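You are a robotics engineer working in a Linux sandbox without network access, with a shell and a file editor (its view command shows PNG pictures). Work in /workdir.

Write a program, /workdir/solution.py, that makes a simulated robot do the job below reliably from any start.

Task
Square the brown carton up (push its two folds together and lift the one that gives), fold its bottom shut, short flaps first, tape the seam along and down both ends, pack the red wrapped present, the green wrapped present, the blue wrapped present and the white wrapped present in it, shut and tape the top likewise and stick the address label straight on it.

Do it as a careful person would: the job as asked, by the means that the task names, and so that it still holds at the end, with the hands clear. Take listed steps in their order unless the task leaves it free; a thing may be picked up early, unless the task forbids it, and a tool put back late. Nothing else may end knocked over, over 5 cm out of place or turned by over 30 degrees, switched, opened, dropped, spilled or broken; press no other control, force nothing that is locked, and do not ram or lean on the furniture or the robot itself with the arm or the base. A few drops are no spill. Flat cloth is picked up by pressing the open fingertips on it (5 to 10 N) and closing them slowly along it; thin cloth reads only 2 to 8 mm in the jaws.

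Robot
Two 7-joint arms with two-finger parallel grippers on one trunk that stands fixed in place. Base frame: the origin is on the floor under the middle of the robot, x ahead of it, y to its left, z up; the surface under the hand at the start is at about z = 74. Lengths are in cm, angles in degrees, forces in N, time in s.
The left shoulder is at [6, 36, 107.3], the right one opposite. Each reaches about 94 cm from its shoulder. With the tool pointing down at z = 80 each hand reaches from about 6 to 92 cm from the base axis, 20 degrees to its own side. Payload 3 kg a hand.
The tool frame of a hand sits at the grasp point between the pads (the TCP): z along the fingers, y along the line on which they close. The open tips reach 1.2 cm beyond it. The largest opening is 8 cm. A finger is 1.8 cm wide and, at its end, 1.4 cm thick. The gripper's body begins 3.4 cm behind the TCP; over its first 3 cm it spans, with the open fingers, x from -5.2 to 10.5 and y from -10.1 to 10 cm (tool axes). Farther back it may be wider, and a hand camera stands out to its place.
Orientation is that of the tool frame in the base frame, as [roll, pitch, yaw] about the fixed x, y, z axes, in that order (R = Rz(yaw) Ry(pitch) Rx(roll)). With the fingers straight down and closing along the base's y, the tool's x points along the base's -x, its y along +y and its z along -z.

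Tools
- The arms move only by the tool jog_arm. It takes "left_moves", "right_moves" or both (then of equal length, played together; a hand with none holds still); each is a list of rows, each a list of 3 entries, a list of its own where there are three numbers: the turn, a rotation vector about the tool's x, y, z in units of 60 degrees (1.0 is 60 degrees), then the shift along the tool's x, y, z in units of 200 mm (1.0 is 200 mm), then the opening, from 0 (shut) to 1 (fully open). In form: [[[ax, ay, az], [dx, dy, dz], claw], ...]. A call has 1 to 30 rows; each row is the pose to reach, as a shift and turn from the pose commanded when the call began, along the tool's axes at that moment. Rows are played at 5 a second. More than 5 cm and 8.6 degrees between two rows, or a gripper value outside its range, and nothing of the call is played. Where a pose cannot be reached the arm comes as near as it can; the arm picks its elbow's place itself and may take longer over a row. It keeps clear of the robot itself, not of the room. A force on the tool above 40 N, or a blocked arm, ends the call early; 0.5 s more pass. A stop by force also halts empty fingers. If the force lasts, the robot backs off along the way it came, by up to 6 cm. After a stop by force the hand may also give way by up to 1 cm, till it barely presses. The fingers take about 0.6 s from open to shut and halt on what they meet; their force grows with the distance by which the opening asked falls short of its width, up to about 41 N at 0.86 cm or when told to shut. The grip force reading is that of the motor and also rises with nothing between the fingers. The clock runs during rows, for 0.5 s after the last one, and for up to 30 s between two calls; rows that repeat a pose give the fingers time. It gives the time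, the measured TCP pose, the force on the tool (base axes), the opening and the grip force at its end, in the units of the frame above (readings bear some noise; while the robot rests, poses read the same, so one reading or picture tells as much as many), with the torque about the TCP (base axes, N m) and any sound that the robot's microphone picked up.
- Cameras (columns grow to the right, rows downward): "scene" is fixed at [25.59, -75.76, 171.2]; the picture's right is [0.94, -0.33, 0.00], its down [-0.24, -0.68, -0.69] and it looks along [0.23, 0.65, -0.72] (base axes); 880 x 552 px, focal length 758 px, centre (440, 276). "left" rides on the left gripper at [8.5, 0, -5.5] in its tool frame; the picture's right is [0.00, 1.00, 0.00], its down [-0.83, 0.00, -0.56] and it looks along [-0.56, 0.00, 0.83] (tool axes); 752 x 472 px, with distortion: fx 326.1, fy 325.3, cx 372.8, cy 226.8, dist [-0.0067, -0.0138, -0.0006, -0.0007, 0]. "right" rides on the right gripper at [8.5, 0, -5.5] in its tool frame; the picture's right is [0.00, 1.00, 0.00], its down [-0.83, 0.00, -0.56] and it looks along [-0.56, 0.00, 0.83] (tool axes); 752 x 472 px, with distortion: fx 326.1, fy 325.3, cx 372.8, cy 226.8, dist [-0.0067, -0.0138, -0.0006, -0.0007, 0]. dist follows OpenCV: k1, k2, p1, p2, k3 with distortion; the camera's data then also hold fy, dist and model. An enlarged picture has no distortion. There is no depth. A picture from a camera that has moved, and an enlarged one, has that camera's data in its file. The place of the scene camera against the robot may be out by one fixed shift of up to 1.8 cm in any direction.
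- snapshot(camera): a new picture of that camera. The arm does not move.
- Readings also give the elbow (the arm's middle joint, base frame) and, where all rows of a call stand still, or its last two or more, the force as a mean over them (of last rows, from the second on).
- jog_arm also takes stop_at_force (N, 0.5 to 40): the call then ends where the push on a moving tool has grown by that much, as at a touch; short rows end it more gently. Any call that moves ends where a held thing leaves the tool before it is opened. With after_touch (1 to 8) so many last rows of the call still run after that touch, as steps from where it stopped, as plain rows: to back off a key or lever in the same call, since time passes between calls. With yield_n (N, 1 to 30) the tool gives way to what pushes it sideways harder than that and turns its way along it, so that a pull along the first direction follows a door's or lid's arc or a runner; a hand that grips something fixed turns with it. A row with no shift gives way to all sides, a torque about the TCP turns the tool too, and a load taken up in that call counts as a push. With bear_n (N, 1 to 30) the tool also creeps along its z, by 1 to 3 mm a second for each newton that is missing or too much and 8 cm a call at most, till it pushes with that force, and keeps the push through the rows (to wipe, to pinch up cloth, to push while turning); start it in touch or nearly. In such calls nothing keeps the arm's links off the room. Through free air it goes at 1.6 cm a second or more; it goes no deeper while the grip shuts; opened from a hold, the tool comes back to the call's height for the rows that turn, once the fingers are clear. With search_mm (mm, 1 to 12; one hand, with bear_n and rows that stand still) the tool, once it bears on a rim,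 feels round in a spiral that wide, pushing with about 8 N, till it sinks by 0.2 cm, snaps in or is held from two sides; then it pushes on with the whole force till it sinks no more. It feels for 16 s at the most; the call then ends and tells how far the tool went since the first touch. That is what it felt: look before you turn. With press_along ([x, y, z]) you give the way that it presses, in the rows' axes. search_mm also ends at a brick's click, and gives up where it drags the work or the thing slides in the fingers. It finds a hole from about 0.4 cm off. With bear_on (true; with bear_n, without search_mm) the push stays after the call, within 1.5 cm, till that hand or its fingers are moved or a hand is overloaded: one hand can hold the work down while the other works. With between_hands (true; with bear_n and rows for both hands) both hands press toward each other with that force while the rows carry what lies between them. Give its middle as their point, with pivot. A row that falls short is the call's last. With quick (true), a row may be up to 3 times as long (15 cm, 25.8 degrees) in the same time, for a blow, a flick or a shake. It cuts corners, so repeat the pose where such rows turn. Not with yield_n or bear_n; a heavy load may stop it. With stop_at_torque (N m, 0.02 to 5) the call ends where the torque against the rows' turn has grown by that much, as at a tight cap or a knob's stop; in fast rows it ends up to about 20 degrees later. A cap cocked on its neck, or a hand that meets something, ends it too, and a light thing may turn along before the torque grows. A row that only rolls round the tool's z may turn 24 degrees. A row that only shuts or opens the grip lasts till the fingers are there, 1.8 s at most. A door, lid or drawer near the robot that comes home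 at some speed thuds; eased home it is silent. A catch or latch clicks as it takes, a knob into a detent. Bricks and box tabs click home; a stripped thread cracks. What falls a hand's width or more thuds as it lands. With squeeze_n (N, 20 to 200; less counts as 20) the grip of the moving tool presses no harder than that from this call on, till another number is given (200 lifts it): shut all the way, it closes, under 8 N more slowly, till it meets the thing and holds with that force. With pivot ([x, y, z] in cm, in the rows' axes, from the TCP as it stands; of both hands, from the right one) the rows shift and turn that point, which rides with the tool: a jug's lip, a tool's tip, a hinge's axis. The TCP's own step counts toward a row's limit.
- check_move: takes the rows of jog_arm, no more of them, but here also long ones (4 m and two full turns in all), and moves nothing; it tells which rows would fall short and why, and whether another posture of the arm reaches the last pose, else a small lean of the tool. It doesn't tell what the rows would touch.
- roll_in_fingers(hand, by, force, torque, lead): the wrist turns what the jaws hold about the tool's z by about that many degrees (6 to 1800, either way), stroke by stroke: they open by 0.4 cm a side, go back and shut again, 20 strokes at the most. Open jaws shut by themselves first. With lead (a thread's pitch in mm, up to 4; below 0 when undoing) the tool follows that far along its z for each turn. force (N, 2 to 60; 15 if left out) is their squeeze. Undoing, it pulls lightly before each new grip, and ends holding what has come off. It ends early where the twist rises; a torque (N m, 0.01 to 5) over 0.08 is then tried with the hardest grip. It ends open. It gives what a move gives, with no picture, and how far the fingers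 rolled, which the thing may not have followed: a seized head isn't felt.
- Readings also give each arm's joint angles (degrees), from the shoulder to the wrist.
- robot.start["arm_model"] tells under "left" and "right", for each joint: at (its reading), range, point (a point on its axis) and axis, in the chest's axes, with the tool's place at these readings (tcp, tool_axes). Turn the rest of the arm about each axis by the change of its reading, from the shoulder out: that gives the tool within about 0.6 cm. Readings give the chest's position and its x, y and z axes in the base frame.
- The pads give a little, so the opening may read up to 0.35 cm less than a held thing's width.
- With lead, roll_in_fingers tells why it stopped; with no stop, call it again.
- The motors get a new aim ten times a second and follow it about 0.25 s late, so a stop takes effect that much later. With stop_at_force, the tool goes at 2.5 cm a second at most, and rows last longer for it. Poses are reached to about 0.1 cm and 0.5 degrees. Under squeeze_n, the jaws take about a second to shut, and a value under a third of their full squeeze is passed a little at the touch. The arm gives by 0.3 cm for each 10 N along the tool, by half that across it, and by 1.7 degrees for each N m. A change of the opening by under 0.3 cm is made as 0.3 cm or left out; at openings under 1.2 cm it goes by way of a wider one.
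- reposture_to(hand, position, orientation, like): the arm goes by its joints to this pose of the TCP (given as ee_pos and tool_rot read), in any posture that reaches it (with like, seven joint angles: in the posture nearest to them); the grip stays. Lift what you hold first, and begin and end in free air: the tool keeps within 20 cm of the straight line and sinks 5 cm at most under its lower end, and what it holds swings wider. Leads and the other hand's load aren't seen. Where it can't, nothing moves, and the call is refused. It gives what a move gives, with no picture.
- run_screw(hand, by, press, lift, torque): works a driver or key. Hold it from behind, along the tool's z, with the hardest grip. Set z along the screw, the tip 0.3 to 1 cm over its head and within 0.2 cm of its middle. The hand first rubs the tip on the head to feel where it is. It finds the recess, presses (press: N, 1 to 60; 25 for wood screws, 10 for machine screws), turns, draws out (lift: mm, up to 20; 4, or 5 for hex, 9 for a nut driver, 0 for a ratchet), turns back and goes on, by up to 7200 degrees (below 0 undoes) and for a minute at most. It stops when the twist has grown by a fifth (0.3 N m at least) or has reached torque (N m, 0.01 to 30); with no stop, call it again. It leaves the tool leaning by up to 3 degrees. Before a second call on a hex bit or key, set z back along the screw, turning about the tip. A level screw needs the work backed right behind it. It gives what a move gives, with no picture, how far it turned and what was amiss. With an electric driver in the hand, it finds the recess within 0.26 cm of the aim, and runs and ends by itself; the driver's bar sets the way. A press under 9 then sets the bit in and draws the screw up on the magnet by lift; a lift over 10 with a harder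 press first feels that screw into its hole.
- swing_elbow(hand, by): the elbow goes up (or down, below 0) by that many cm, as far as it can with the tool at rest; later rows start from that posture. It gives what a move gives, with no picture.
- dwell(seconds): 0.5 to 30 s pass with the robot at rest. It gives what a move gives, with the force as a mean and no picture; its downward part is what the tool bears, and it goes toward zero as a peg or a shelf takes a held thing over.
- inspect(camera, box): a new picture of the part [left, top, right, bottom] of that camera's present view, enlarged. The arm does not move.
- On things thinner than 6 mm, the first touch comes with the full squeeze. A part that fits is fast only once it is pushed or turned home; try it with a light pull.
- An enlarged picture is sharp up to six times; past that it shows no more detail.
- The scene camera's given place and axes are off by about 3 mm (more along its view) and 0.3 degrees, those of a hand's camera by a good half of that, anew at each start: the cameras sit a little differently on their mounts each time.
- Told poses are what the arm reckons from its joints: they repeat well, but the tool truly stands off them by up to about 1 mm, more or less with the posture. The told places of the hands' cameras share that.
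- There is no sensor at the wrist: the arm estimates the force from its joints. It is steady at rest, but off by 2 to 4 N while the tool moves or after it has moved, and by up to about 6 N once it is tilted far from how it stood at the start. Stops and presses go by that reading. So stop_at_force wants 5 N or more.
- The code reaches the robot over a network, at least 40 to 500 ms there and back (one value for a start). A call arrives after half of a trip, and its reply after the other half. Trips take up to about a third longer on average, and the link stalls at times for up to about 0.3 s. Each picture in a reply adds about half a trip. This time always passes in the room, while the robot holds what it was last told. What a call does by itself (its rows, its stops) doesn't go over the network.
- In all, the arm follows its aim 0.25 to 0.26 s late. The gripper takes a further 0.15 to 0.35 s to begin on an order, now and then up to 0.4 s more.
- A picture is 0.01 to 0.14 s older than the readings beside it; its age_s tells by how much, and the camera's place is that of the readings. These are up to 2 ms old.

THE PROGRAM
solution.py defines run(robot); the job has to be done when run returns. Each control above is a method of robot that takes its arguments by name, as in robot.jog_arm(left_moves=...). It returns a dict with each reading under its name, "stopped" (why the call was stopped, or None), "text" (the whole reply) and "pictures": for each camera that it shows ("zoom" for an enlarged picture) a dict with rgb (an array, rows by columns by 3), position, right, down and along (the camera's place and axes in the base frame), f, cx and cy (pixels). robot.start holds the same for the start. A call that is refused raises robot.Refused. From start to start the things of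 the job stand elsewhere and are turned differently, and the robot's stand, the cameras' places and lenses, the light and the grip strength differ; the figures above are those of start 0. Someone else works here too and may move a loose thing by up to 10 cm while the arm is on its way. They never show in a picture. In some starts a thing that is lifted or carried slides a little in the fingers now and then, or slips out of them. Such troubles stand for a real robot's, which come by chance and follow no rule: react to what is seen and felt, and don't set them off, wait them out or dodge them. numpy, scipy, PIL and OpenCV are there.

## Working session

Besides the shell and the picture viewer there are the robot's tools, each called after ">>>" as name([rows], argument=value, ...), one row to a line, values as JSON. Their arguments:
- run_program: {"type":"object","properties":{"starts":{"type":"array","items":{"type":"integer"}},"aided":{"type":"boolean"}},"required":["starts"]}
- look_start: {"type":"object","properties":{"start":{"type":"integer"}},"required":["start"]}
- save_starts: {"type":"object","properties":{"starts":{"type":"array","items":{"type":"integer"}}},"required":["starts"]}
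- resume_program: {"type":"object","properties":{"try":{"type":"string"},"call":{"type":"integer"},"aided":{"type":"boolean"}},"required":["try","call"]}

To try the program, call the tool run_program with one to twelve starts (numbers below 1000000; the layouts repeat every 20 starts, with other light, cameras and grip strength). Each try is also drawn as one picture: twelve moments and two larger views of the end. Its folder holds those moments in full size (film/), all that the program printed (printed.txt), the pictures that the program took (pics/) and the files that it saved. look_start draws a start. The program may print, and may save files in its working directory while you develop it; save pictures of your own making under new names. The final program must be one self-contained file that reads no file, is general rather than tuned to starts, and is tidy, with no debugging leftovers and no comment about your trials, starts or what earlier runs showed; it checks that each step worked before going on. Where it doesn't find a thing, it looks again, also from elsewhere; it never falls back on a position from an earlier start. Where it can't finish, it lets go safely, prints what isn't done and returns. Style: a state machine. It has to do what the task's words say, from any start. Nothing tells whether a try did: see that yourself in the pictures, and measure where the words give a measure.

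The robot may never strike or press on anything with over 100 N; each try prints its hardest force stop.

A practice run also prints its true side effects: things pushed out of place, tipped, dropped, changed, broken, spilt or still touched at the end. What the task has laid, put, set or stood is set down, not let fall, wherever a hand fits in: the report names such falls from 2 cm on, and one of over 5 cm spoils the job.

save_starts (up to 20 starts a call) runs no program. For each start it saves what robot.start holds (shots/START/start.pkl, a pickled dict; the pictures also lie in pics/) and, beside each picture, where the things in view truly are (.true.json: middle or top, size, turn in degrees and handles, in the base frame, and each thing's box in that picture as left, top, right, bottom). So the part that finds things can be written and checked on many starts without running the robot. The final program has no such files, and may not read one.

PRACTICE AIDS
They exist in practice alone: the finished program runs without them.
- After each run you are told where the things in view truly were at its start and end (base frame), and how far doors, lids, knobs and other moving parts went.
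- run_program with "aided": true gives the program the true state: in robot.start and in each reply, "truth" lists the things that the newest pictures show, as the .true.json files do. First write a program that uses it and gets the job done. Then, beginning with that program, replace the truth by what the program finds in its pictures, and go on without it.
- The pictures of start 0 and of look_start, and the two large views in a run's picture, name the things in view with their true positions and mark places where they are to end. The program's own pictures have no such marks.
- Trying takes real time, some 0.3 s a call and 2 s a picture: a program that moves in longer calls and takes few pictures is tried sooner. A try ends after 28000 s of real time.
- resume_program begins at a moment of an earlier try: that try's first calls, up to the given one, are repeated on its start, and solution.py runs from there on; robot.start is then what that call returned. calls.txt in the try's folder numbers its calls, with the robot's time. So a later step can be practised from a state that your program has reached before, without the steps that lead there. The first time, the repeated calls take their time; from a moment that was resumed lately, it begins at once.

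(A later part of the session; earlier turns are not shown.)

```bash
cd /workdir; mkdir -p tools view; cat > tools/montage.py <<'E'
import sys
from PIL import Image, ImageDraw
def montage(paths, out, cols=3, w=600, labels=None):
    ims=[Image.open(p).convert('RGB') if isinstance(p,str) else p for p in paths]
    ims=[i.resize((w,int(i.height*w/i.width)),Image.LANCZOS) for i in ims]
    h=max(i.height for i in ims)
    rows=(len(ims)+cols-1)//cols
    M=Image.new('RGB',(cols*w,rows*h))
    d=ImageDraw.Draw(M)
    for k,i in enumerate(ims):
        M.paste(i,((k%cols)*w,(k//cols)*h))
        l=labels[k] if labels else (paths[k][-30:] if isinstance(paths[k],str) else str(k))
        d.text(((k%cols)*w+3,(k//cols)*h+3),l,fill=(255,255,0))
    M.save(out)
if __name__=='__main__':
    montage(sys.argv[4:],sys.argv[1],int(sys.argv[2]),int(sys.argv[3]))
E
python3 tools/montage.py view/m0.png 4 480 $(for i in $(seq 0 19); do echo shots/$i/pics/000_scene.png; done)
python3 - <<'E'
import json
for s in range(20):
    T={}
    for c in ['scene','left','right']:
        for t in json.load(open(f'shots/{s}/pics/000_{c}.true.json'))['things']:
            k=t['name']+(str(t['size']) if t['name']=='wrapped present' else '')
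            T[k]=t
    print('---',s)
    for k,t in T.items():
        if 'flap' in k or k in('brown carton left wall',) : continue
        print('  ',k,t.get('centre',t.get('top')),t.get('size'),t.get('yaw'),t.get('pivot',''),t.get('axis',''),t.get('now',''),t.get('handles',''))
E
```

```text
--- 0
   wrapped present[7.0, 4.4, 3.4] [56.3, 33.1, 76.5] [7.0, 4.4, 3.4] -129.0    
   brown carton inside [61.7, 1.0, 81.8] [20.8, 13.8] -173.0    
   wrapped present[5.0, 5.0, 3.8] [49.6, 25.7, 76.7] [5.0, 5.0, 3.8] -136.0    
   wrapped present[6.6, 4.0, 2.8] [50.0, 38.7, 76.2] [6.6, 4.0, 2.8] -134.0    
   wrapped present[5.6, 4.6, 3.2] [43.3, 31.3, 76.4] [5.6, 4.6, 3.2] -127.0    
   address label [70.4, 24.5, 81.5] [7.6, 11.4, 0.0] -90.0    
   brown carton back wall [47.4, -5.3, 75.1] None None [36.5, -6.7, 74.9] [-0.13, 0.99, 0.0] 178.0 
   brown carton right wall [43.9, -5.8, 74.4] None None [51.4, -4.8, 74.3] [-0.13, 0.99, 0.0] 2.0 
   present board [49.8, 32.2, 74.4] [19.0, 17.0, 0.8] -132.0    
   label feeder [73.0, 24.5, 77.7] [12.0, 11.8, 7.5] -90.0    
--- 1
   brown carton [53.0, -2.3, 74.2] [22.0, 10.1, 0.4] -99.0    
   wrapped present[7.0, 4.4, 3.4] [45.2, 17.6, 76.5] [7.0, 4.4, 3.4] 143.0    
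   brown carton inside [48.6, -1.6, 81.8] [20.8, 13.8] -99.0    
   wrapped present[5.0, 5.0, 3.8] [37.6, 24.0, 76.7] [5.0, 5.0, 3.8] 136.0    
   wrapped present[6.6, 4.0, 2.8] [50.6, 24.0, 76.2] [6.6, 4.0, 2.8] 138.0    
   wrapped present[5.6, 4.6, 3.2] [43.0, 30.5, 76.4] [5.6, 4.6, 3.2] 145.0    
   address label [64.3, 25.5, 81.5] [7.6, 11.4, 0.0] -106.0    
   brown carton back wall [50.6, -17.1, 75.1] None None [48.8, -27.9, 74.9] [-0.99, 0.16, 0.0] 178.0 
   present board [44.1, 24.0, 74.4] [19.0, 17.0, 0.8] 140.0    
--- 2
   brown carton [52.7, -1.7, 74.2] [22.0, 10.1, 0.4] -85.0    
   wrapped present[7.0, 4.4, 3.4] [42.3, 19.2, 76.5] [7.0, 4.4, 3.4] 93.0    
   brown carton inside [48.3, -2.1, 81.8] [20.8, 13.8] -85.0    
   wrapped present[5.0, 5.0, 3.8] [42.3, 29.2, 76.7] [5.0, 5.0, 3.8] 86.0    
   wrapped present[6.6, 4.0, 2.8] [50.7, 19.1, 76.2] [6.6, 4.0, 2.8] 88.0    
   wrapped present[5.6, 4.6, 3.2] [50.7, 29.1, 76.4] [5.6, 4.6, 3.2] 95.0    
   address label [73.4, 28.8, 81.5] [7.6, 11.4, 0.0] -113.0    
   brown carton back wall [54.1, -16.6, 75.1] None None [55.0, -27.6, 74.9] [-1.0, -0.09, 0.0] 178.0 
   brown carton right wall [54.4, -20.2, 74.4] None None [53.7, -12.7, 74.3] [-1.0, -0.09, 0.0] 2.0 
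   label feeder [75.8, 27.8, 77.7] [12.0, 11.8, 7.5] -113.0    
--- 3
   brown carton [68.6, 6.0, 74.2] [22.0, 10.1, 0.4] -87.0    
   wrapped present[7.0, 4.4, 3.4] [55.0, 27.5, 76.5] [7.0, 4.4, 3.4] 93.0    
   brown carton inside [64.2, 5.8, 81.8] [20.8, 13.8] -87.0    
   wrapped present[5.0, 5.0, 3.8] [55.1, 37.5, 76.7] [5.0, 5.0, 3.8] 86.0    
   wrapped present[6.6, 4.0, 2.8] [63.4, 27.4, 76.2] [6.6, 4.0, 2.8] 88.0    
   wrapped present[5.6, 4.6, 3.2] [63.5, 37.4, 76.4] [5.6, 4.6, 3.2] 95.0    
   address label [83.7, 26.4, 81.5] [7.6, 11.4, 0.0] -79.0    
   present board [59.3, 32.4, 74.4] [19.0, 17.0, 0.8] 90.0    
   brown carton back wall [69.3, -9.0, 75.1] None None [69.8, -19.9, 74.9] [-1.0, -0.05, 0.0] 178.0 
   brown carton right wall [69.5, -12.5, 74.4] None None [69.1, -5.0, 74.3] [-1.0, -0.05, 0.0] 2.0 
--- 4
   brown carton [57.1, -10.7, 74.2] [22.0, 10.1, 0.4] -75.0    
   wrapped present[7.0, 4.4, 3.4] [45.0, 24.7, 76.5] [7.0, 4.4, 3.4] -9.0    
   brown carton inside [52.8, -11.8, 81.8] [20.8, 13.8] -75.0    
   wrapped present[5.0, 5.0, 3.8] [54.8, 22.6, 76.7] [5.0, 5.0, 3.8] -16.0    
   wrapped present[6.6, 4.0, 2.8] [43.3, 16.4, 76.2] [6.6, 4.0, 2.8] -14.0    
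   wrapped present[5.6, 4.6, 3.2] [53.1, 14.4, 76.4] [5.6, 4.6, 3.2] -7.0    
   address label [73.9, 22.5, 81.5] [7.6, 11.4, 0.0] -91.0    
   brown carton back wall [60.9, -25.1, 75.1] None None [63.8, -35.8, 74.9] [-0.97, -0.26, 0.0] 178.0 
   present board [49.1, 19.5, 74.4] [19.0, 17.0, 0.8] -12.0    
--- 5
   brown carton [52.6, -7.0, 74.2] [22.0, 10.1, 0.4] -71.0    
   wrapped present[7.0, 4.4, 3.4] [53.8, 29.3, 76.5] [7.0, 4.4, 3.4] -63.0    
   brown carton inside [48.4, -8.4, 81.8] [20.8, 13.8] -71.0    
   wrapped present[5.0, 5.0, 3.8] [57.9, 20.2, 76.7] [5.0, 5.0, 3.8] -70.0    
   wrapped present[6.6, 4.0, 2.8] [46.1, 25.9, 76.2] [6.6, 4.0, 2.8] -68.0    
   wrapped present[5.6, 4.6, 3.2] [50.2, 16.8, 76.4] [5.6, 4.6, 3.2] -61.0    
   address label [71.0, 25.5, 81.5] [7.6, 11.4, 0.0] -76.0    
   present board [52.0, 23.0, 74.4] [19.0, 17.0, 0.8] -66.0    
   brown carton back wall [57.5, -21.1, 75.1] None None [61.1, -31.5, 74.9] [-0.94, -0.33, 0.0] 178.0 
   brown carton right wall [58.7, -24.5, 74.4] None None [56.2, -17.4, 74.3] [-0.94, -0.33, 0.0] 2.0 
   carton leaflet [88.4, -8.4, 87.3] [42.0, 19.3, 26.5] -98.0    
--- 6
   brown carton [47.6, -9.4, 74.2] [22.0, 10.1, 0.4] -63.0    
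   wrapped present[7.0, 4.4, 3.4] [37.7, 16.5, 76.5] [7.0, 4.4, 3.4] 97.0    
   brown carton inside [43.7, -11.4, 81.8] [20.8, 13.8] -63.0    
   wrapped present[5.0, 5.0, 3.8] [36.9, 26.4, 76.7] [5.0, 5.0, 3.8] 90.0    
   wrapped present[6.6, 4.0, 2.8] [46.1, 17.1, 76.2] [6.6, 4.0, 2.8] 92.0    
   wrapped present[5.6, 4.6, 3.2] [45.3, 27.0, 76.4] [5.6, 4.6, 3.2] 99.0    
   address label [65.1, 25.3, 81.5] [7.6, 11.4, 0.0] -78.0    
   brown carton back wall [54.6, -22.7, 75.1] None None [59.6, -32.4, 74.9] [-0.89, -0.46, 0.0] 178.0 
   label feeder [67.7, 25.8, 77.7] [12.0, 11.8, 7.5] -78.0    
--- 7
   brown carton [65.4, -2.6, 74.2] [22.0, 10.1, 0.4] -116.0    
   wrapped present[7.0, 4.4, 3.4] [60.7, 30.6, 76.5] [7.0, 4.4, 3.4] -101.0    
   brown carton inside [61.4, -0.6, 81.8] [20.8, 13.8] -116.0    
   wrapped present[5.0, 5.0, 3.8] [58.2, 20.9, 76.7] [5.0, 5.0, 3.8] -108.0    
   wrapped present[6.6, 4.0, 2.8] [52.6, 32.7, 76.2] [6.6, 4.0, 2.8] -106.0    
   wrapped present[5.6, 4.6, 3.2] [50.1, 23.0, 76.4] [5.6, 4.6, 3.2] -99.0    
   address label [75.4, 19.5, 81.5] [7.6, 11.4, 0.0] -90.0    
   present board [55.4, 26.8, 74.4] [19.0, 17.0, 0.8] -104.0    
   brown carton back wall [58.8, -16.0, 75.1] None None [54.0, -25.9, 74.9] [-0.9, 0.44, 0.0] 178.0 
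   brown carton right wall [57.3, -19.2, 74.4] None None [60.6, -12.4, 74.3] [-0.9, 0.44, 0.0] 2.0 
   carton leaflet [94.5, -8.5, 87.3] [42.0, 19.3, 26.5] -90.0    
--- 8
   brown carton [51.9, -9.2, 74.2] [22.0, 10.1, 0.4] -114.0    
   wrapped present[7.0, 4.4, 3.4] [37.4, 21.9, 76.5] [7.0, 4.4, 3.4] 6.0    
   brown carton inside [47.9, -7.4, 81.8] [20.8, 13.8] -114.0    
   wrapped present[5.0, 5.0, 3.8] [47.4, 22.4, 76.7] [5.0, 5.0, 3.8] -1.0    
   wrapped present[6.6, 4.0, 2.8] [37.8, 13.5, 76.2] [6.6, 4.0, 2.8] 1.0    
   wrapped present[5.6, 4.6, 3.2] [47.8, 14.0, 76.4] [5.6, 4.6, 3.2] 8.0    
   address label [65.8, 24.2, 81.5] [7.6, 11.4, 0.0] -72.0    
   present board [42.6, 18.0, 74.4] [19.0, 17.0, 0.8] 3.0    
   label feeder [68.3, 25.0, 77.7] [12.0, 11.8, 7.5] -72.0    
   carton leaflet [82.5, -14.8, 87.3] [42.0, 19.3, 26.5] -77.0    
   brown carton back wall [45.8, -22.9, 75.1] None None [41.2, -32.9, 74.9] [-0.91, 0.41, 0.0] 178.0 
--- 9
   brown carton [63.3, -9.0, 74.2] [22.0, 10.1, 0.4] -108.0    
   wrapped present[7.0, 4.4, 3.4] [48.6, 24.2, 76.5] [7.0, 4.4, 3.4] -6.0    
   brown carton inside [59.0, -7.6, 81.8] [20.8, 13.8] -108.0    
   wrapped present[5.0, 5.0, 3.8] [58.5, 22.7, 76.7] [5.0, 5.0, 3.8] -13.0    
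   wrapped present[6.6, 4.0, 2.8] [47.3, 15.9, 76.2] [6.6, 4.0, 2.8] -11.0    
   wrapped present[5.6, 4.6, 3.2] [57.2, 14.4, 76.4] [5.6, 4.6, 3.2] -4.0    
   address label [77.8, 20.1, 81.5] [7.6, 11.4, 0.0] -79.0    
   brown carton back wall [58.6, -23.2, 75.1] None None [55.1, -33.7, 74.9] [-0.95, 0.31, 0.0] 178.0 
   brown carton right wall [57.4, -26.6, 74.4] None None [59.8, -19.5, 74.3] [-0.95, 0.31, 0.0] 2.0 
   present board [52.9, 19.3, 74.4] [19.0, 17.0, 0.8] -9.0    
--- 10
   brown carton [61.5, -6.0, 74.2] [22.0, 10.1, 0.4] -90.0    
   wrapped present[7.0, 4.4, 3.4] [60.8, 24.4, 76.5] [7.0, 4.4, 3.4] -83.0    
   brown carton inside [57.0, -6.0, 81.8] [20.8, 13.8] -90.0    
   wrapped present[5.0, 5.0, 3.8] [61.4, 14.4, 76.7] [5.0, 5.0, 3.8] -90.0    
   wrapped present[6.6, 4.0, 2.8] [52.4, 23.8, 76.2] [6.6, 4.0, 2.8] -88.0    
   wrapped present[5.6, 4.6, 3.2] [53.0, 13.8, 76.4] [5.6, 4.6, 3.2] -81.0    
   address label [75.4, 19.5, 81.5] [7.6, 11.4, 0.0] -90.0    
   brown carton back wall [61.5, -21.0, 75.1] None None [61.5, -32.0, 74.9] [-1.0, 0.0, 0.0] 178.0 
   present board [56.9, 19.1, 74.4] [19.0, 17.0, 0.8] -86.0    
   brown carton right wall [61.5, -24.5, 74.4] None None [61.5, -17.0, 74.3] [-1.0, 0.0, 0.0] 2.0 
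--- 11
   brown carton [57.1, -8.1, 74.2] [22.0, 10.1, 0.4] -91.0    
   wrapped present[7.0, 4.4, 3.4] [46.5, 19.7, 76.5] [7.0, 4.4, 3.4] 93.0    
   brown carton inside [52.7, -8.0, 81.8] [20.8, 13.8] -91.0    
   wrapped present[5.0, 5.0, 3.8] [46.6, 29.7, 76.7] [5.0, 5.0, 3.8] 86.0    
   wrapped present[6.6, 4.0, 2.8] [54.9, 19.7, 76.2] [6.6, 4.0, 2.8] 88.0    
   wrapped present[5.6, 4.6, 3.2] [55.0, 29.7, 76.4] [5.6, 4.6, 3.2] 95.0    
   address label [66.6, 20.1, 81.5] [7.6, 11.4, 0.0] -93.0    
   present board [50.7, 24.7, 74.4] [19.0, 17.0, 0.8] 90.0    
   label feeder [69.2, 20.0, 77.7] [12.0, 11.8, 7.5] -93.0    
   brown carton back wall [56.9, -23.1, 75.1] None None [56.7, -34.1, 74.9] [-1.0, 0.02, 0.0] 178.0 
   brown carton right wall [56.8, -26.6, 74.4] None None [56.9, -19.1, 74.3] [-1.0, 0.02, 0.0] 2.0 
--- 12
   brown carton [59.6, -0.7, 74.2] [22.0, 10.1, 0.4] -111.0    
   wrapped present[7.0, 4.4, 3.4] [58.5, 28.7, 76.5] [7.0, 4.4, 3.4] -162.0    
   brown carton inside [55.4, 0.8, 81.8] [20.8, 13.8] -111.0    
   wrapped present[5.0, 5.0, 3.8] [48.9, 26.0, 76.7] [5.0, 5.0, 3.8] -169.0    
   wrapped present[6.6, 4.0, 2.8] [56.3, 36.8, 76.2] [6.6, 4.0, 2.8] -167.0    
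   wrapped present[5.6, 4.6, 3.2] [46.6, 34.1, 76.4] [5.6, 4.6, 3.2] -160.0    
   address label [70.4, 19.5, 81.5] [7.6, 11.4, 0.0] -90.0    
   brown carton back wall [54.3, -14.8, 75.1] None None [50.4, -25.1, 74.9] [-0.94, 0.35, 0.0] 178.0 
--- 13
   brown carton [47.8, 4.8, 74.2] [22.0, 10.1, 0.4] -63.0    
   wrapped present[7.0, 4.4, 3.4] [45.5, 41.4, 76.5] [7.0, 4.4, 3.4] -40.0    
   brown carton inside [43.8, 2.8, 81.8] [20.8, 13.8] -63.0    
   wrapped present[5.0, 5.0, 3.8] [52.8, 34.6, 76.7] [5.0, 5.0, 3.8] -47.0    
   wrapped present[6.6, 4.0, 2.8] [39.8, 35.3, 76.2] [6.6, 4.0, 2.8] -45.0    
   wrapped present[5.6, 4.6, 3.2] [47.1, 28.4, 76.4] [5.6, 4.6, 3.2] -38.0    
   address label [67.3, 27.0, 81.5] [7.6, 11.4, 0.0] -106.0    
   brown carton back wall [54.5, -8.6, 75.1] None None [59.5, -18.4, 74.9] [-0.89, -0.45, 0.0] 178.0 
   brown carton right wall [56.1, -11.7, 74.4] None None [52.7, -5.0, 74.3] [-0.89, -0.45, 0.0] 2.0 
--- 14
   brown carton [54.5, -5.8, 74.2] [22.0, 10.1, 0.4] -65.0    
   wrapped present[7.0, 4.4, 3.4] [42.8, 34.8, 76.5] [7.0, 4.4, 3.4] 37.0    
   brown carton inside [50.5, -7.7, 81.8] [20.8, 13.8] -65.0    
   wrapped present[5.0, 5.0, 3.8] [51.1, 40.4, 76.7] [5.0, 5.0, 3.8] 30.0    
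   wrapped present[6.6, 4.0, 2.8] [47.5, 27.8, 76.2] [6.6, 4.0, 2.8] 32.0    
   wrapped present[5.6, 4.6, 3.2] [55.8, 33.5, 76.4] [5.6, 4.6, 3.2] 39.0    
   address label [72.1, 29.7, 81.5] [7.6, 11.4, 0.0] -88.0    
   present board [49.3, 34.1, 74.4] [19.0, 17.0, 0.8] 34.0    
   brown carton back wall [60.9, -19.4, 75.1] None None [65.7, -29.3, 74.9] [-0.9, -0.43, 0.0] 178.0 
   label feeder [74.7, 29.8, 77.7] [12.0, 11.8, 7.5] -88.0    
--- 15
   brown carton [51.2, -1.4, 74.2] [22.0, 10.1, 0.4] -86.0    
   wrapped present[7.0, 4.4, 3.4] [43.1, 30.4, 76.5] [7.0, 4.4, 3.4] -36.0    
   brown carton inside [46.7, -1.7, 81.8] [20.8, 13.8] -86.0    
   wrapped present[5.0, 5.0, 3.8] [50.8, 24.1, 76.7] [5.0, 5.0, 3.8] -43.0    
   wrapped present[6.6, 4.0, 2.8] [37.8, 23.9, 76.2] [6.6, 4.0, 2.8] -41.0    
   wrapped present[5.6, 4.6, 3.2] [45.5, 17.6, 76.4] [5.6, 4.6, 3.2] -34.0    
   address label [66.8, 27.5, 81.5] [7.6, 11.4, 0.0] -85.0    
   present board [44.3, 24.0, 74.4] [19.0, 17.0, 0.8] -39.0    
   label feeder [69.4, 27.7, 77.7] [12.0, 11.8, 7.5] -85.0    
   brown carton back wall [52.2, -16.4, 75.1] None None [52.9, -27.3, 74.9] [-1.0, -0.07, 0.0] 178.0 
--- 16
   brown carton [54.8, -0.2, 74.2] [22.0, 10.1, 0.4] -108.0    
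   wrapped present[7.0, 4.4, 3.4] [52.1, 27.2, 76.5] [7.0, 4.4, 3.4] -132.0    
   brown carton inside [50.6, 1.1, 81.8] [20.8, 13.8] -108.0    
   wrapped present[5.0, 5.0, 3.8] [45.0, 20.2, 76.7] [5.0, 5.0, 3.8] -139.0    
   wrapped present[6.6, 4.0, 2.8] [46.2, 33.2, 76.2] [6.6, 4.0, 2.8] -137.0    
   wrapped present[5.6, 4.6, 3.2] [39.1, 26.1, 76.4] [5.6, 4.6, 3.2] -130.0    
   address label [65.6, 25.5, 81.5] [7.6, 11.4, 0.0] -95.0    
   carton leaflet [86.9, -0.6, 87.3] [42.0, 19.3, 26.5] -88.0    
   brown carton back wall [50.3, -14.5, 75.1] None None [47.0, -25.0, 74.9] [-0.95, 0.3, 0.0] 178.0 
   present board [45.6, 26.7, 74.4] [19.0, 17.0, 0.8] -135.0    
   brown carton right wall [49.2, -17.9, 74.4] None None [51.5, -10.7, 74.3] [-0.95, 0.3, 0.0] 2.0 
--- 17
   brown carton [45.2, -5.4, 74.2] [22.0, 10.1, 0.4] -79.0    
   wrapped present[7.0, 4.4, 3.4] [30.7, 26.0, 76.5] [7.0, 4.4, 3.4] 63.0    
   brown carton inside [40.8, -6.2, 81.8] [20.8, 13.8] -79.0    
   wrapped present[5.0, 5.0, 3.8] [35.6, 34.7, 76.7] [5.0, 5.0, 3.8] 56.0    
   wrapped present[6.6, 4.0, 2.8] [38.0, 21.9, 76.2] [6.6, 4.0, 2.8] 58.0    
   wrapped present[5.6, 4.6, 3.2] [42.9, 30.6, 76.4] [5.6, 4.6, 3.2] 65.0    
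   address label [59.6, 28.8, 81.5] [7.6, 11.4, 0.0] -80.0    
   present board [36.8, 28.3, 74.4] [19.0, 17.0, 0.8] 60.0    
   label feeder [62.1, 29.2, 77.7] [12.0, 11.8, 7.5] -80.0    
   brown carton back wall [48.1, -20.1, 75.1] None None [50.1, -30.9, 74.9] [-0.98, -0.19, 0.0] 178.0 
--- 18
   brown carton [51.5, -1.0, 74.2] [22.0, 10.1, 0.4] -90.0    
   wrapped present[7.0, 4.4, 3.4] [41.5, 24.5, 76.5] [7.0, 4.4, 3.4] 91.0    
   brown carton inside [47.0, -1.0, 81.8] [20.8, 13.8] -90.0    
   wrapped present[5.0, 5.0, 3.8] [41.9, 34.5, 76.7] [5.0, 5.0, 3.8] 84.0    
   wrapped present[6.6, 4.0, 2.8] [49.9, 24.2, 76.2] [6.6, 4.0, 2.8] 86.0    
   wrapped present[5.6, 4.6, 3.2] [50.3, 34.2, 76.4] [5.6, 4.6, 3.2] 93.0    
   address label [65.4, 24.5, 81.5] [7.6, 11.4, 0.0] -90.0    
   present board [45.9, 29.3, 74.4] [19.0, 17.0, 0.8] 88.0    
   carton leaflet [84.5, -3.5, 87.3] [42.0, 19.3, 26.5] -90.0    
   label feeder [68.0, 24.5, 77.7] [12.0, 11.8, 7.5] -90.0    
   brown carton back wall [51.5, -16.0, 75.1] None None [51.5, -27.0, 74.9] [-1.0, 0.0, 0.0] 178.0 
   brown carton right wall [51.5, -19.5, 74.4] None None [51.5, -12.0, 74.3] [-1.0, 0.0, 0.0] 2.0 
--- 19
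   brown carton [54.8, -0.8, 74.2] [22.0, 10.1, 0.4] -91.0    
   wrapped present[7.0, 4.4, 3.4] [42.2, 24.0, 76.5] [7.0, 4.4, 3.4] 131.0    
   brown carton inside [50.3, -0.7, 81.8] [20.8, 13.8] -91.0    
   wrapped present[5.0, 5.0, 3.8] [36.0, 31.9, 76.7] [5.0, 5.0, 3.8] 124.0    
   wrapped present[6.6, 4.0, 2.8] [48.8, 29.2, 76.2] [6.6, 4.0, 2.8] 126.0    
   wrapped present[5.6, 4.6, 3.2] [42.7, 37.1, 76.4] [5.6, 4.6, 3.2] 133.0    
   address label [67.4, 21.2, 81.5] [7.6, 11.4, 0.0] -101.0    
   carton leaflet [83.6, -9.9, 87.3] [42.0, 19.3, 26.5] -99.0    
   present board [42.4, 30.5, 74.4] [19.0, 17.0, 0.8] 128.0    
   brown carton back wall [54.4, -15.8, 75.1] None None [54.2, -26.8, 74.9] [-1.0, 0.02, 0.0] 178.0 
   brown carton right wall [54.3, -19.3, 74.4] None None [54.5, -11.8, 74.3] [-1.0, 0.02, 0.0] 2.0 
   label feeder [69.9, 20.7, 77.7] [12.0, 11.8, 7.5] -101.0    
```

View /workdir/view/m0.png

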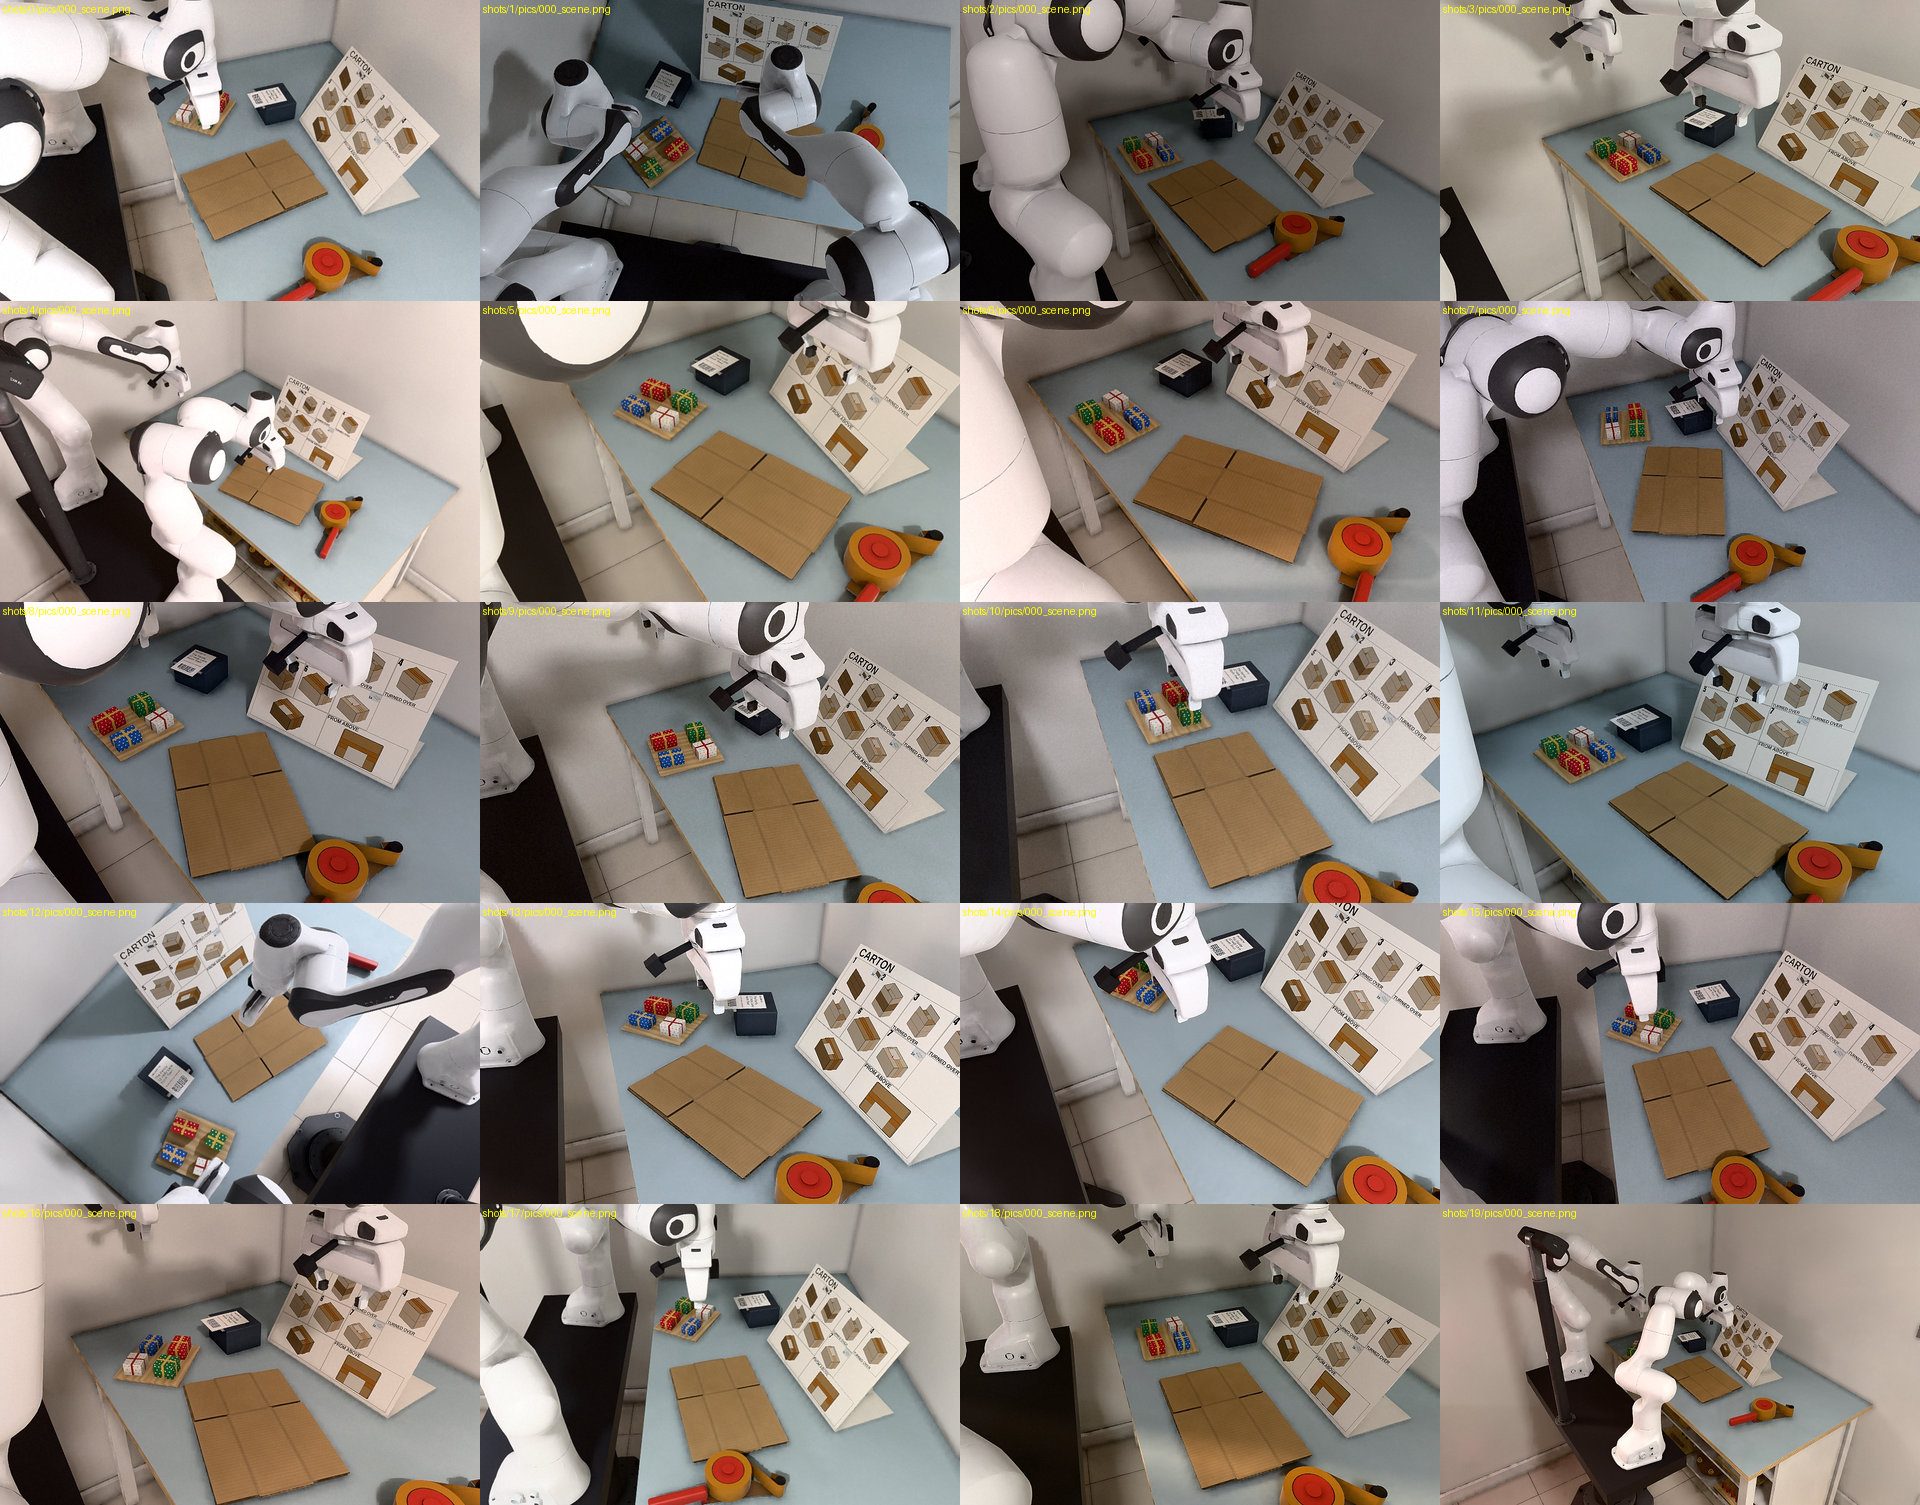

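```bash
cd /workdir; cat > solution.py <<'E'
import numpy as np, json
from PIL import Image
def run(robot):
    for k,box in enumerate([[540,80,820,400],[580,100,720,240],[660,150,810,300],[560,180,720,330],[590,260,740,400],[490,430,720,552],[440,140,560,240]]):
        r=robot.inspect(camera='scene',box=box)
        print(r['text'][:300])
    r=robot.inspect(camera='right',box=[0,110,220,350])
    print(r.keys())
    print(json.dumps(r.get('truth'))[:3000])
E
```

```text
(no output)
```

>>> run_program(starts=[0], aided=true)

```text
start 0: the program ran to its end; ended at 1 s after 8 calls; force stops 0; side effects: none; picture: runs/002_start0/film.png
truly, at the start (base frame, cm): wrapped present middle [56.3, 33.1, 76.5], turned -129.0 degrees; brown carton inside top [61.7, 1.0, 81.8], turned -173.0 degrees; wrapped present middle [49.6, 25.7, 76.7], turned -136.0 degrees; wrapped present middle [50.0, 38.7, 76.2], turned -134.0 degrees; wrapped present middle [43.3, 31.3, 76.4], turned -127.0 degrees; address label middle [70.4, 24.5, 81.5], turned -90.0 degrees; brown carton back wall middle [47.4, -5.3, 75.1], turned to 178.0 degrees (shut 90.0, open 0.0); brown carton right wall middle [43.9, -5.8, 74.4], turned to 2.0 degrees (shut 90.0, open 0.0); brown carton back bottom flap middle [46.3, 3.5, 75.1], turned to 0.0 degrees (shut 90.0, open 0.0); brown carton right bottom flap middle [42.8, 2.7, 74.4], turned to -0.0 degrees (shut 90.0, open 0.0); present board middle [49.8, 32.2, 74.4], turned -132.0 degrees; brown carton back top flap middle [48.6, -14.1, 75.1], turned to 0.0 degrees (shut 90.0, open 0.0); brown carton right top flap middle [45.0, -14.2, 74.4], turned to -0.0 degrees (shut 90.0, open 0.0); brown carton front bottom flap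 middle [61.1, 5.4, 74.2], turned to 0.0 degrees (shut 90.0, open 0.0); label feeder middle [73.0, 24.5, 77.7], turned -90.0 degrees; brown carton left wall middle [65.8, -2.9, 74.8], turned to 2.0 degrees (shut 90.0, open 0.0)
truly, at the end (base frame, cm): wrapped present middle [56.3, 33.1, 76.5], turned -129.0 degrees; brown carton inside top [61.7, 1.0, 81.8], turned -173.0 degrees; wrapped present middle [49.6, 25.7, 76.7], turned -136.0 degrees; wrapped present middle [50.0, 38.7, 76.2], turned -134.0 degrees; wrapped present middle [43.3, 31.3, 76.4], turned -127.0 degrees; address label middle [70.4, 24.5, 81.5], turned -90.0 degrees; brown carton back wall middle [47.4, -5.3, 75.1], turned to 178.0 degrees (shut 90.0, open 0.0); brown carton right wall middle [43.9, -5.8, 74.4], turned to 2.0 degrees (shut 90.0, open 0.0); brown carton back bottom flap middle [46.3, 3.5, 75.1], turned to 0.0 degrees (shut 90.0, open 0.0); brown carton right bottom flap middle [42.8, 2.7, 74.4], turned to -0.0 degrees (shut 90.0, open 0.0); present board middle [49.8, 32.2, 74.4], turned -132.0 degrees; brown carton back top flap middle [48.6, -14.1, 75.1], turned to 0.0 degrees (shut 90.0, open 0.0); brown carton right top flap middle [45.0, -14.2, 74.4], turned to -0.0 degrees (shut 90.0, open 0.0); brown carton front bottom flap middle [61.1, 5.4, 74.2], turned to 0.0 degrees (shut 90.0, open 0.0); label feeder middle [73.0, 24.5, 77.7], turned -90.0 degrees; brown carton left wall middle [65.8, -2.9, 74.8], turned to 2.0 degrees (shut 90.0, open 0.0)
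truly, parts that move: brown carton back wall turns from 90 (shut) to 0 (open) degrees: 178 at the start, 178 to 178 on the way, 178 at the end; brown carton right wall turns from 90 (shut) to 0 (open) degrees: 2 at the start, 2 to 2 on the way, 2 at the end; brown carton back bottom flap turns from 90 (shut) to 0 (open) degrees: 0 at the start, 0 to 0 on the way, 0 at the end; brown carton right bottom flap turns from 90 (shut) to 0 (open) degrees: -0 at the start, -0 to -0 on the way, -0 at the end; brown carton back top flap turns from 90 (shut) to 0 (open) degrees: 0 at the start, 0 to 0 on the way, 0 at the end; brown carton right top flap turns from 90 (shut) to 0 (open) degrees: -0 at the start, -0 to -0 on the way, -0 at the end; brown carton front bottom flap turns from 90 (shut) to 0 (open) degrees: 0 at the start, 0 to 0 on the way, 0 at the end; brown carton left wall turns from 90 (shut) to 0 (open) degrees: 2 at the start, 2 to 2 on the way, 2 at the end
], "size": [20.8, 13.8], "yaw": -173.0}, {"name": "wrapped present", "centre": [49.6, 25.7, 76.7], "size": [5.0, 5.0, 3.8], "yaw": -136.0, "tilt": 0, "foot_top_z": [74.8, 78.6]}, {"name": "wrapped present", "centre": [50.0, 38.7, 76.2], "size": [6.6, 4.0, 2.8], "yaw": -134.0, "tilt": 0, "foot_top_z": [74.8, 77.6]}, {"name": "wrapped present", "centre": [43.3, 31.3, 76.4], "size": [5.6, 4.6, 3.2], "yaw": -127.0, "tilt": 0, "foot_top_z": [74.8, 78.0]}, {"name": "address label", "centre": [70.4, 24.5, 81.5], "size": [7.6, 11.4, 0.0], "yaw": -90.0, "tilt": 0, "foot_top_z": [81.4, 81.6]}, {"name": "brown carton back wall", "centre": [47.4, -5.3, 75.1], "moves": "turns", "axis": [-0.13, 0.99, 0.0], "pivot": [36.5, -6.7, 74.9], "now": 178.0, "shut_open": [90.0, 0.0]}, {"name": "brown carton right wall", "centre":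 [43.9, -5.8, 74.4], "moves": "turns", "axis": [-0.13, 0.99, 0.0], "pivot": [51.4, -4.8, 74.3], "now": 2.0, "shut_open": [90.0, 0.0]}, {"name": "brown carton back bottom flap", "centre": [46.3, 3.5, 75.1], "handles": [[42.3, 6.0, 75.1]], "moves": "turns", "axis": [-0.99, -0.13, 0.0], "pivot": [46.8, -0.3, 75.1], "now": 0.0, "shut_open": [90.0, 0.0]}, {"name": "brown carton right bottom flap", "centre": [42.8, 2.7, 74.4], "handles": [[44.8, 5.9, 74.4]], "moves": "turns", "axis": [0.99, 0.13, -0.03], "pivot": [43.3, -1.1, 74.4], "now": -0.0, "shut_open": [90.0, 0.0]}, {"name": "present board", "centre": [49.8, 32.2, 74.4], "size": [19.0, 17.0, 0.8], "yaw": -132.0, "tilt": 0, "foot_top_z": [74.0, 74.8]}, {"name": "brown carton back top flap", "centre": [48.6, -14.1, 75.1], "handles": [[48.9, -17.1, 75.1]], "moves": "turns", "axis": [0.99, 0.13, 0.0], "pivot": [48.1, -10.3, 75.1], "now": 0.0, "shut_open": [90.0, 0.0]}, {"name": "brown carton right top flap", "centre": [45.0, -14.2, 74.4], "handles": [[45.4, -17.1, 74.4]], "moves": "turns", "axis": [-0.99, -0.13, 0.03], "pivot": [44.5, -10.4, 74.4], "now": -0.0, "shut_open": [90.0, 0.0]}, {"name": "brown carton front bottom flap", "centre": [61.1, 5.4, 74.2], "handles": [[64.3, 8.8, 74.2]], "moves": "turns", "axis": [0.99, 0.13, 0.0], "pivot": [61.6, 1.6, 74.2], "now": 0.0, "shut_open": [90.0, 0.0]}, {"name": "label feeder", "centre": [73.0, 24.5, 77.7], "size": [12.0, 11.8, 7.5], "yaw": -90.0, "tilt": 0, "foot_top_z": [74.0, 81.5]}, {"name": "brown carton left wall", "centre": [65.8, -2.9, 74.8], "moves": "turns", "axis": [-0.13, 0.99, 0.0], "pivot": [58.3, -3.9, 74.9], "now": 2.0, "shut_open": [90.0, 0.0]}]
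```

```bash
cd /workdir; ls -R runs/002_start0 | head -60; cat runs/002_start0/calls.txt; cat runs/002_start0/pics/001*.json | head -c 600; python3 tools/montage.py view/m1.png 2 800 $(ls runs/002_start0/pics/*zoom*.png | sed -n '2,5p')
```

```text
runs/002_start0:
calls.txt
film
film.png
pics
printed.txt
solution.py

runs/002_start0/film:
00_0s.png
01_0s.png
02_0s.png
03_0s.png
04_0s.png
05_0s.png
06_1s.png
07_1s.png
08_1s.png
09_1s.png
10_1s.png
11_1s.png

runs/002_start0/pics:
000_left.json
000_left.png
000_right.json
000_right.png
000_scene.json
000_scene.png
001_zoom.json
001_zoom.png
002_zoom.json
002_zoom.png
003_zoom.json
003_zoom.png
004_zoom.json
004_zoom.png
005_zoom.json
005_zoom.png
006_zoom.json
006_zoom.png
007_zoom.json
007_zoom.png
008_zoom.json
008_zoom.png
1 0.1 s inspect
2 0.2 s inspect
3 0.3 s inspect
4 0.4 s inspect
5 0.5 s inspect
6 0.5 s inspect
7 0.6 s inspect
8 0.7 s inspect
{"position": [25.59, -75.76, 171.2], "right": [0.9424, -0.3344, 0.0], "down": [-0.2418, -0.6816, -0.6906], "along": [0.2309, 0.6509, -0.7232], "f": 1308.1, "cx": 121.0, "cy": 338.1, "age_s": 0.095}
```

View /workdir/view/m1.png

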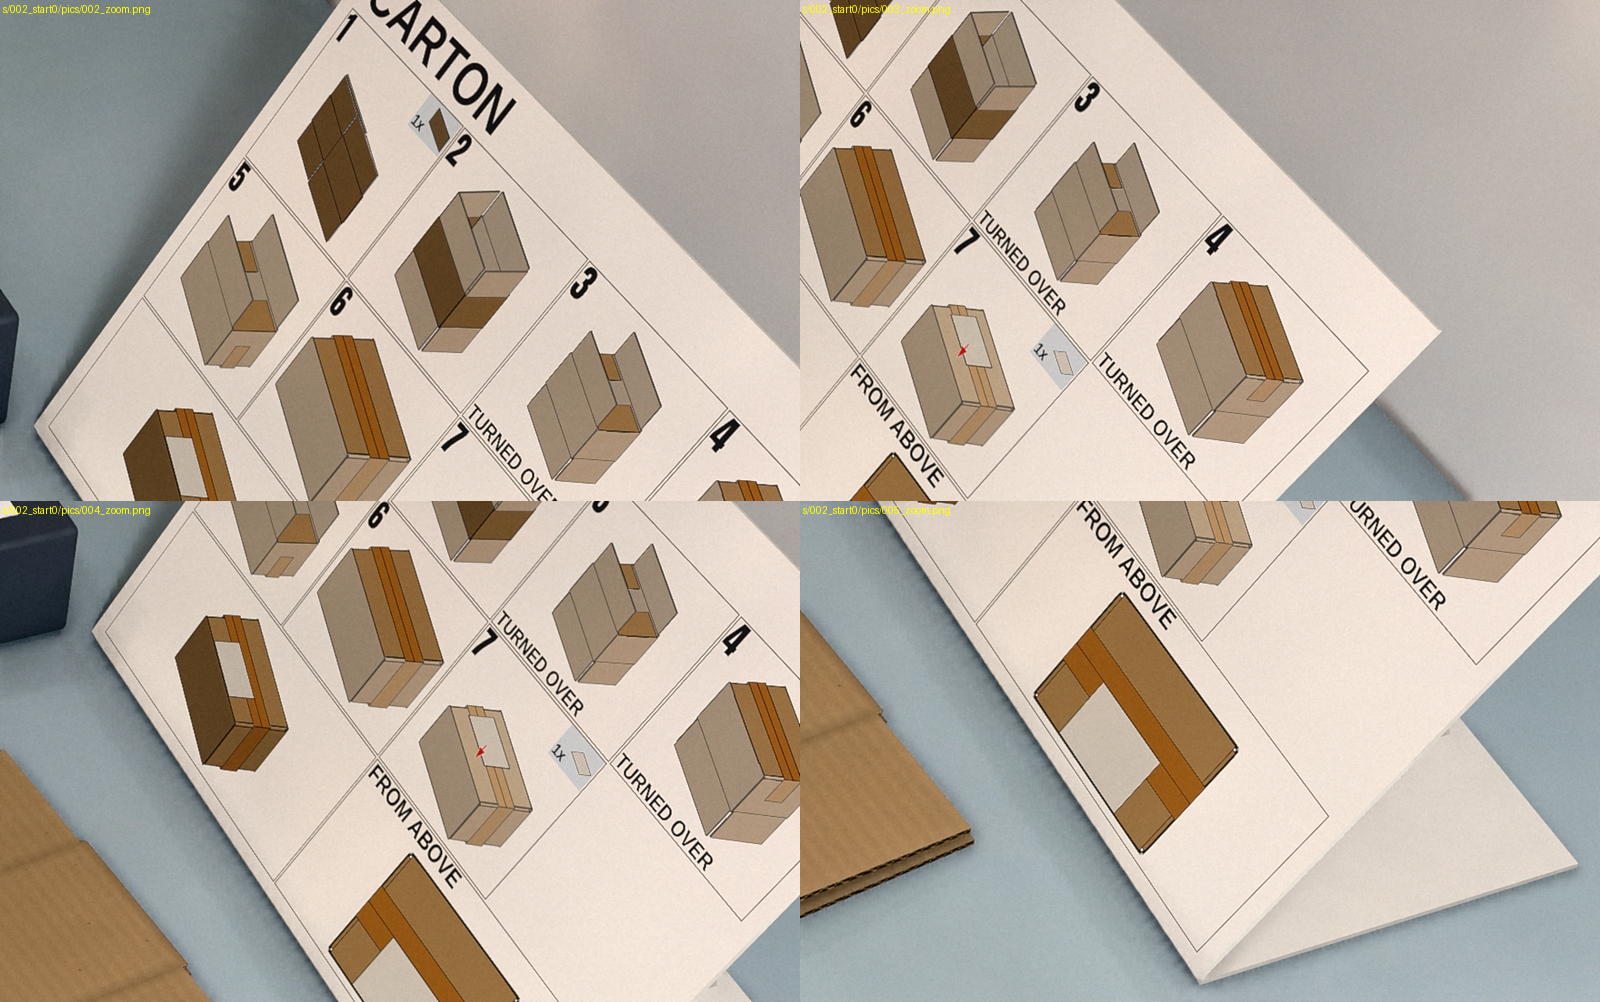

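```bash
cd /workdir; python3 tools/montage.py view/m1.png 2 800 $(ls runs/002_start0/pics/*zoom*.png | sed -n '6,8p') runs/002_start0/film/00_0s.png; python3 -c "
from PIL import Image
import glob
for f in sorted(glob.glob('runs/002_start0/pics/*zoom.png'))+['runs/002_start0/film/00_0s.png','runs/002_start0/film.png']: print(f,Image.open(f).size)"
```

```text
runs/002_start0/pics/001_zoom.png (880, 552)
runs/002_start0/pics/002_zoom.png (880, 552)
runs/002_start0/pics/003_zoom.png (880, 552)
runs/002_start0/pics/004_zoom.png (880, 552)
runs/002_start0/pics/005_zoom.png (880, 552)
runs/002_start0/pics/006_zoom.png (880, 552)
runs/002_start0/pics/007_zoom.png (880, 552)
runs/002_start0/pics/008_zoom.png (752, 472)
runs/002_start0/film/00_0s.png (640, 400)
runs/002_start0/film.png (1280, 1000)
```

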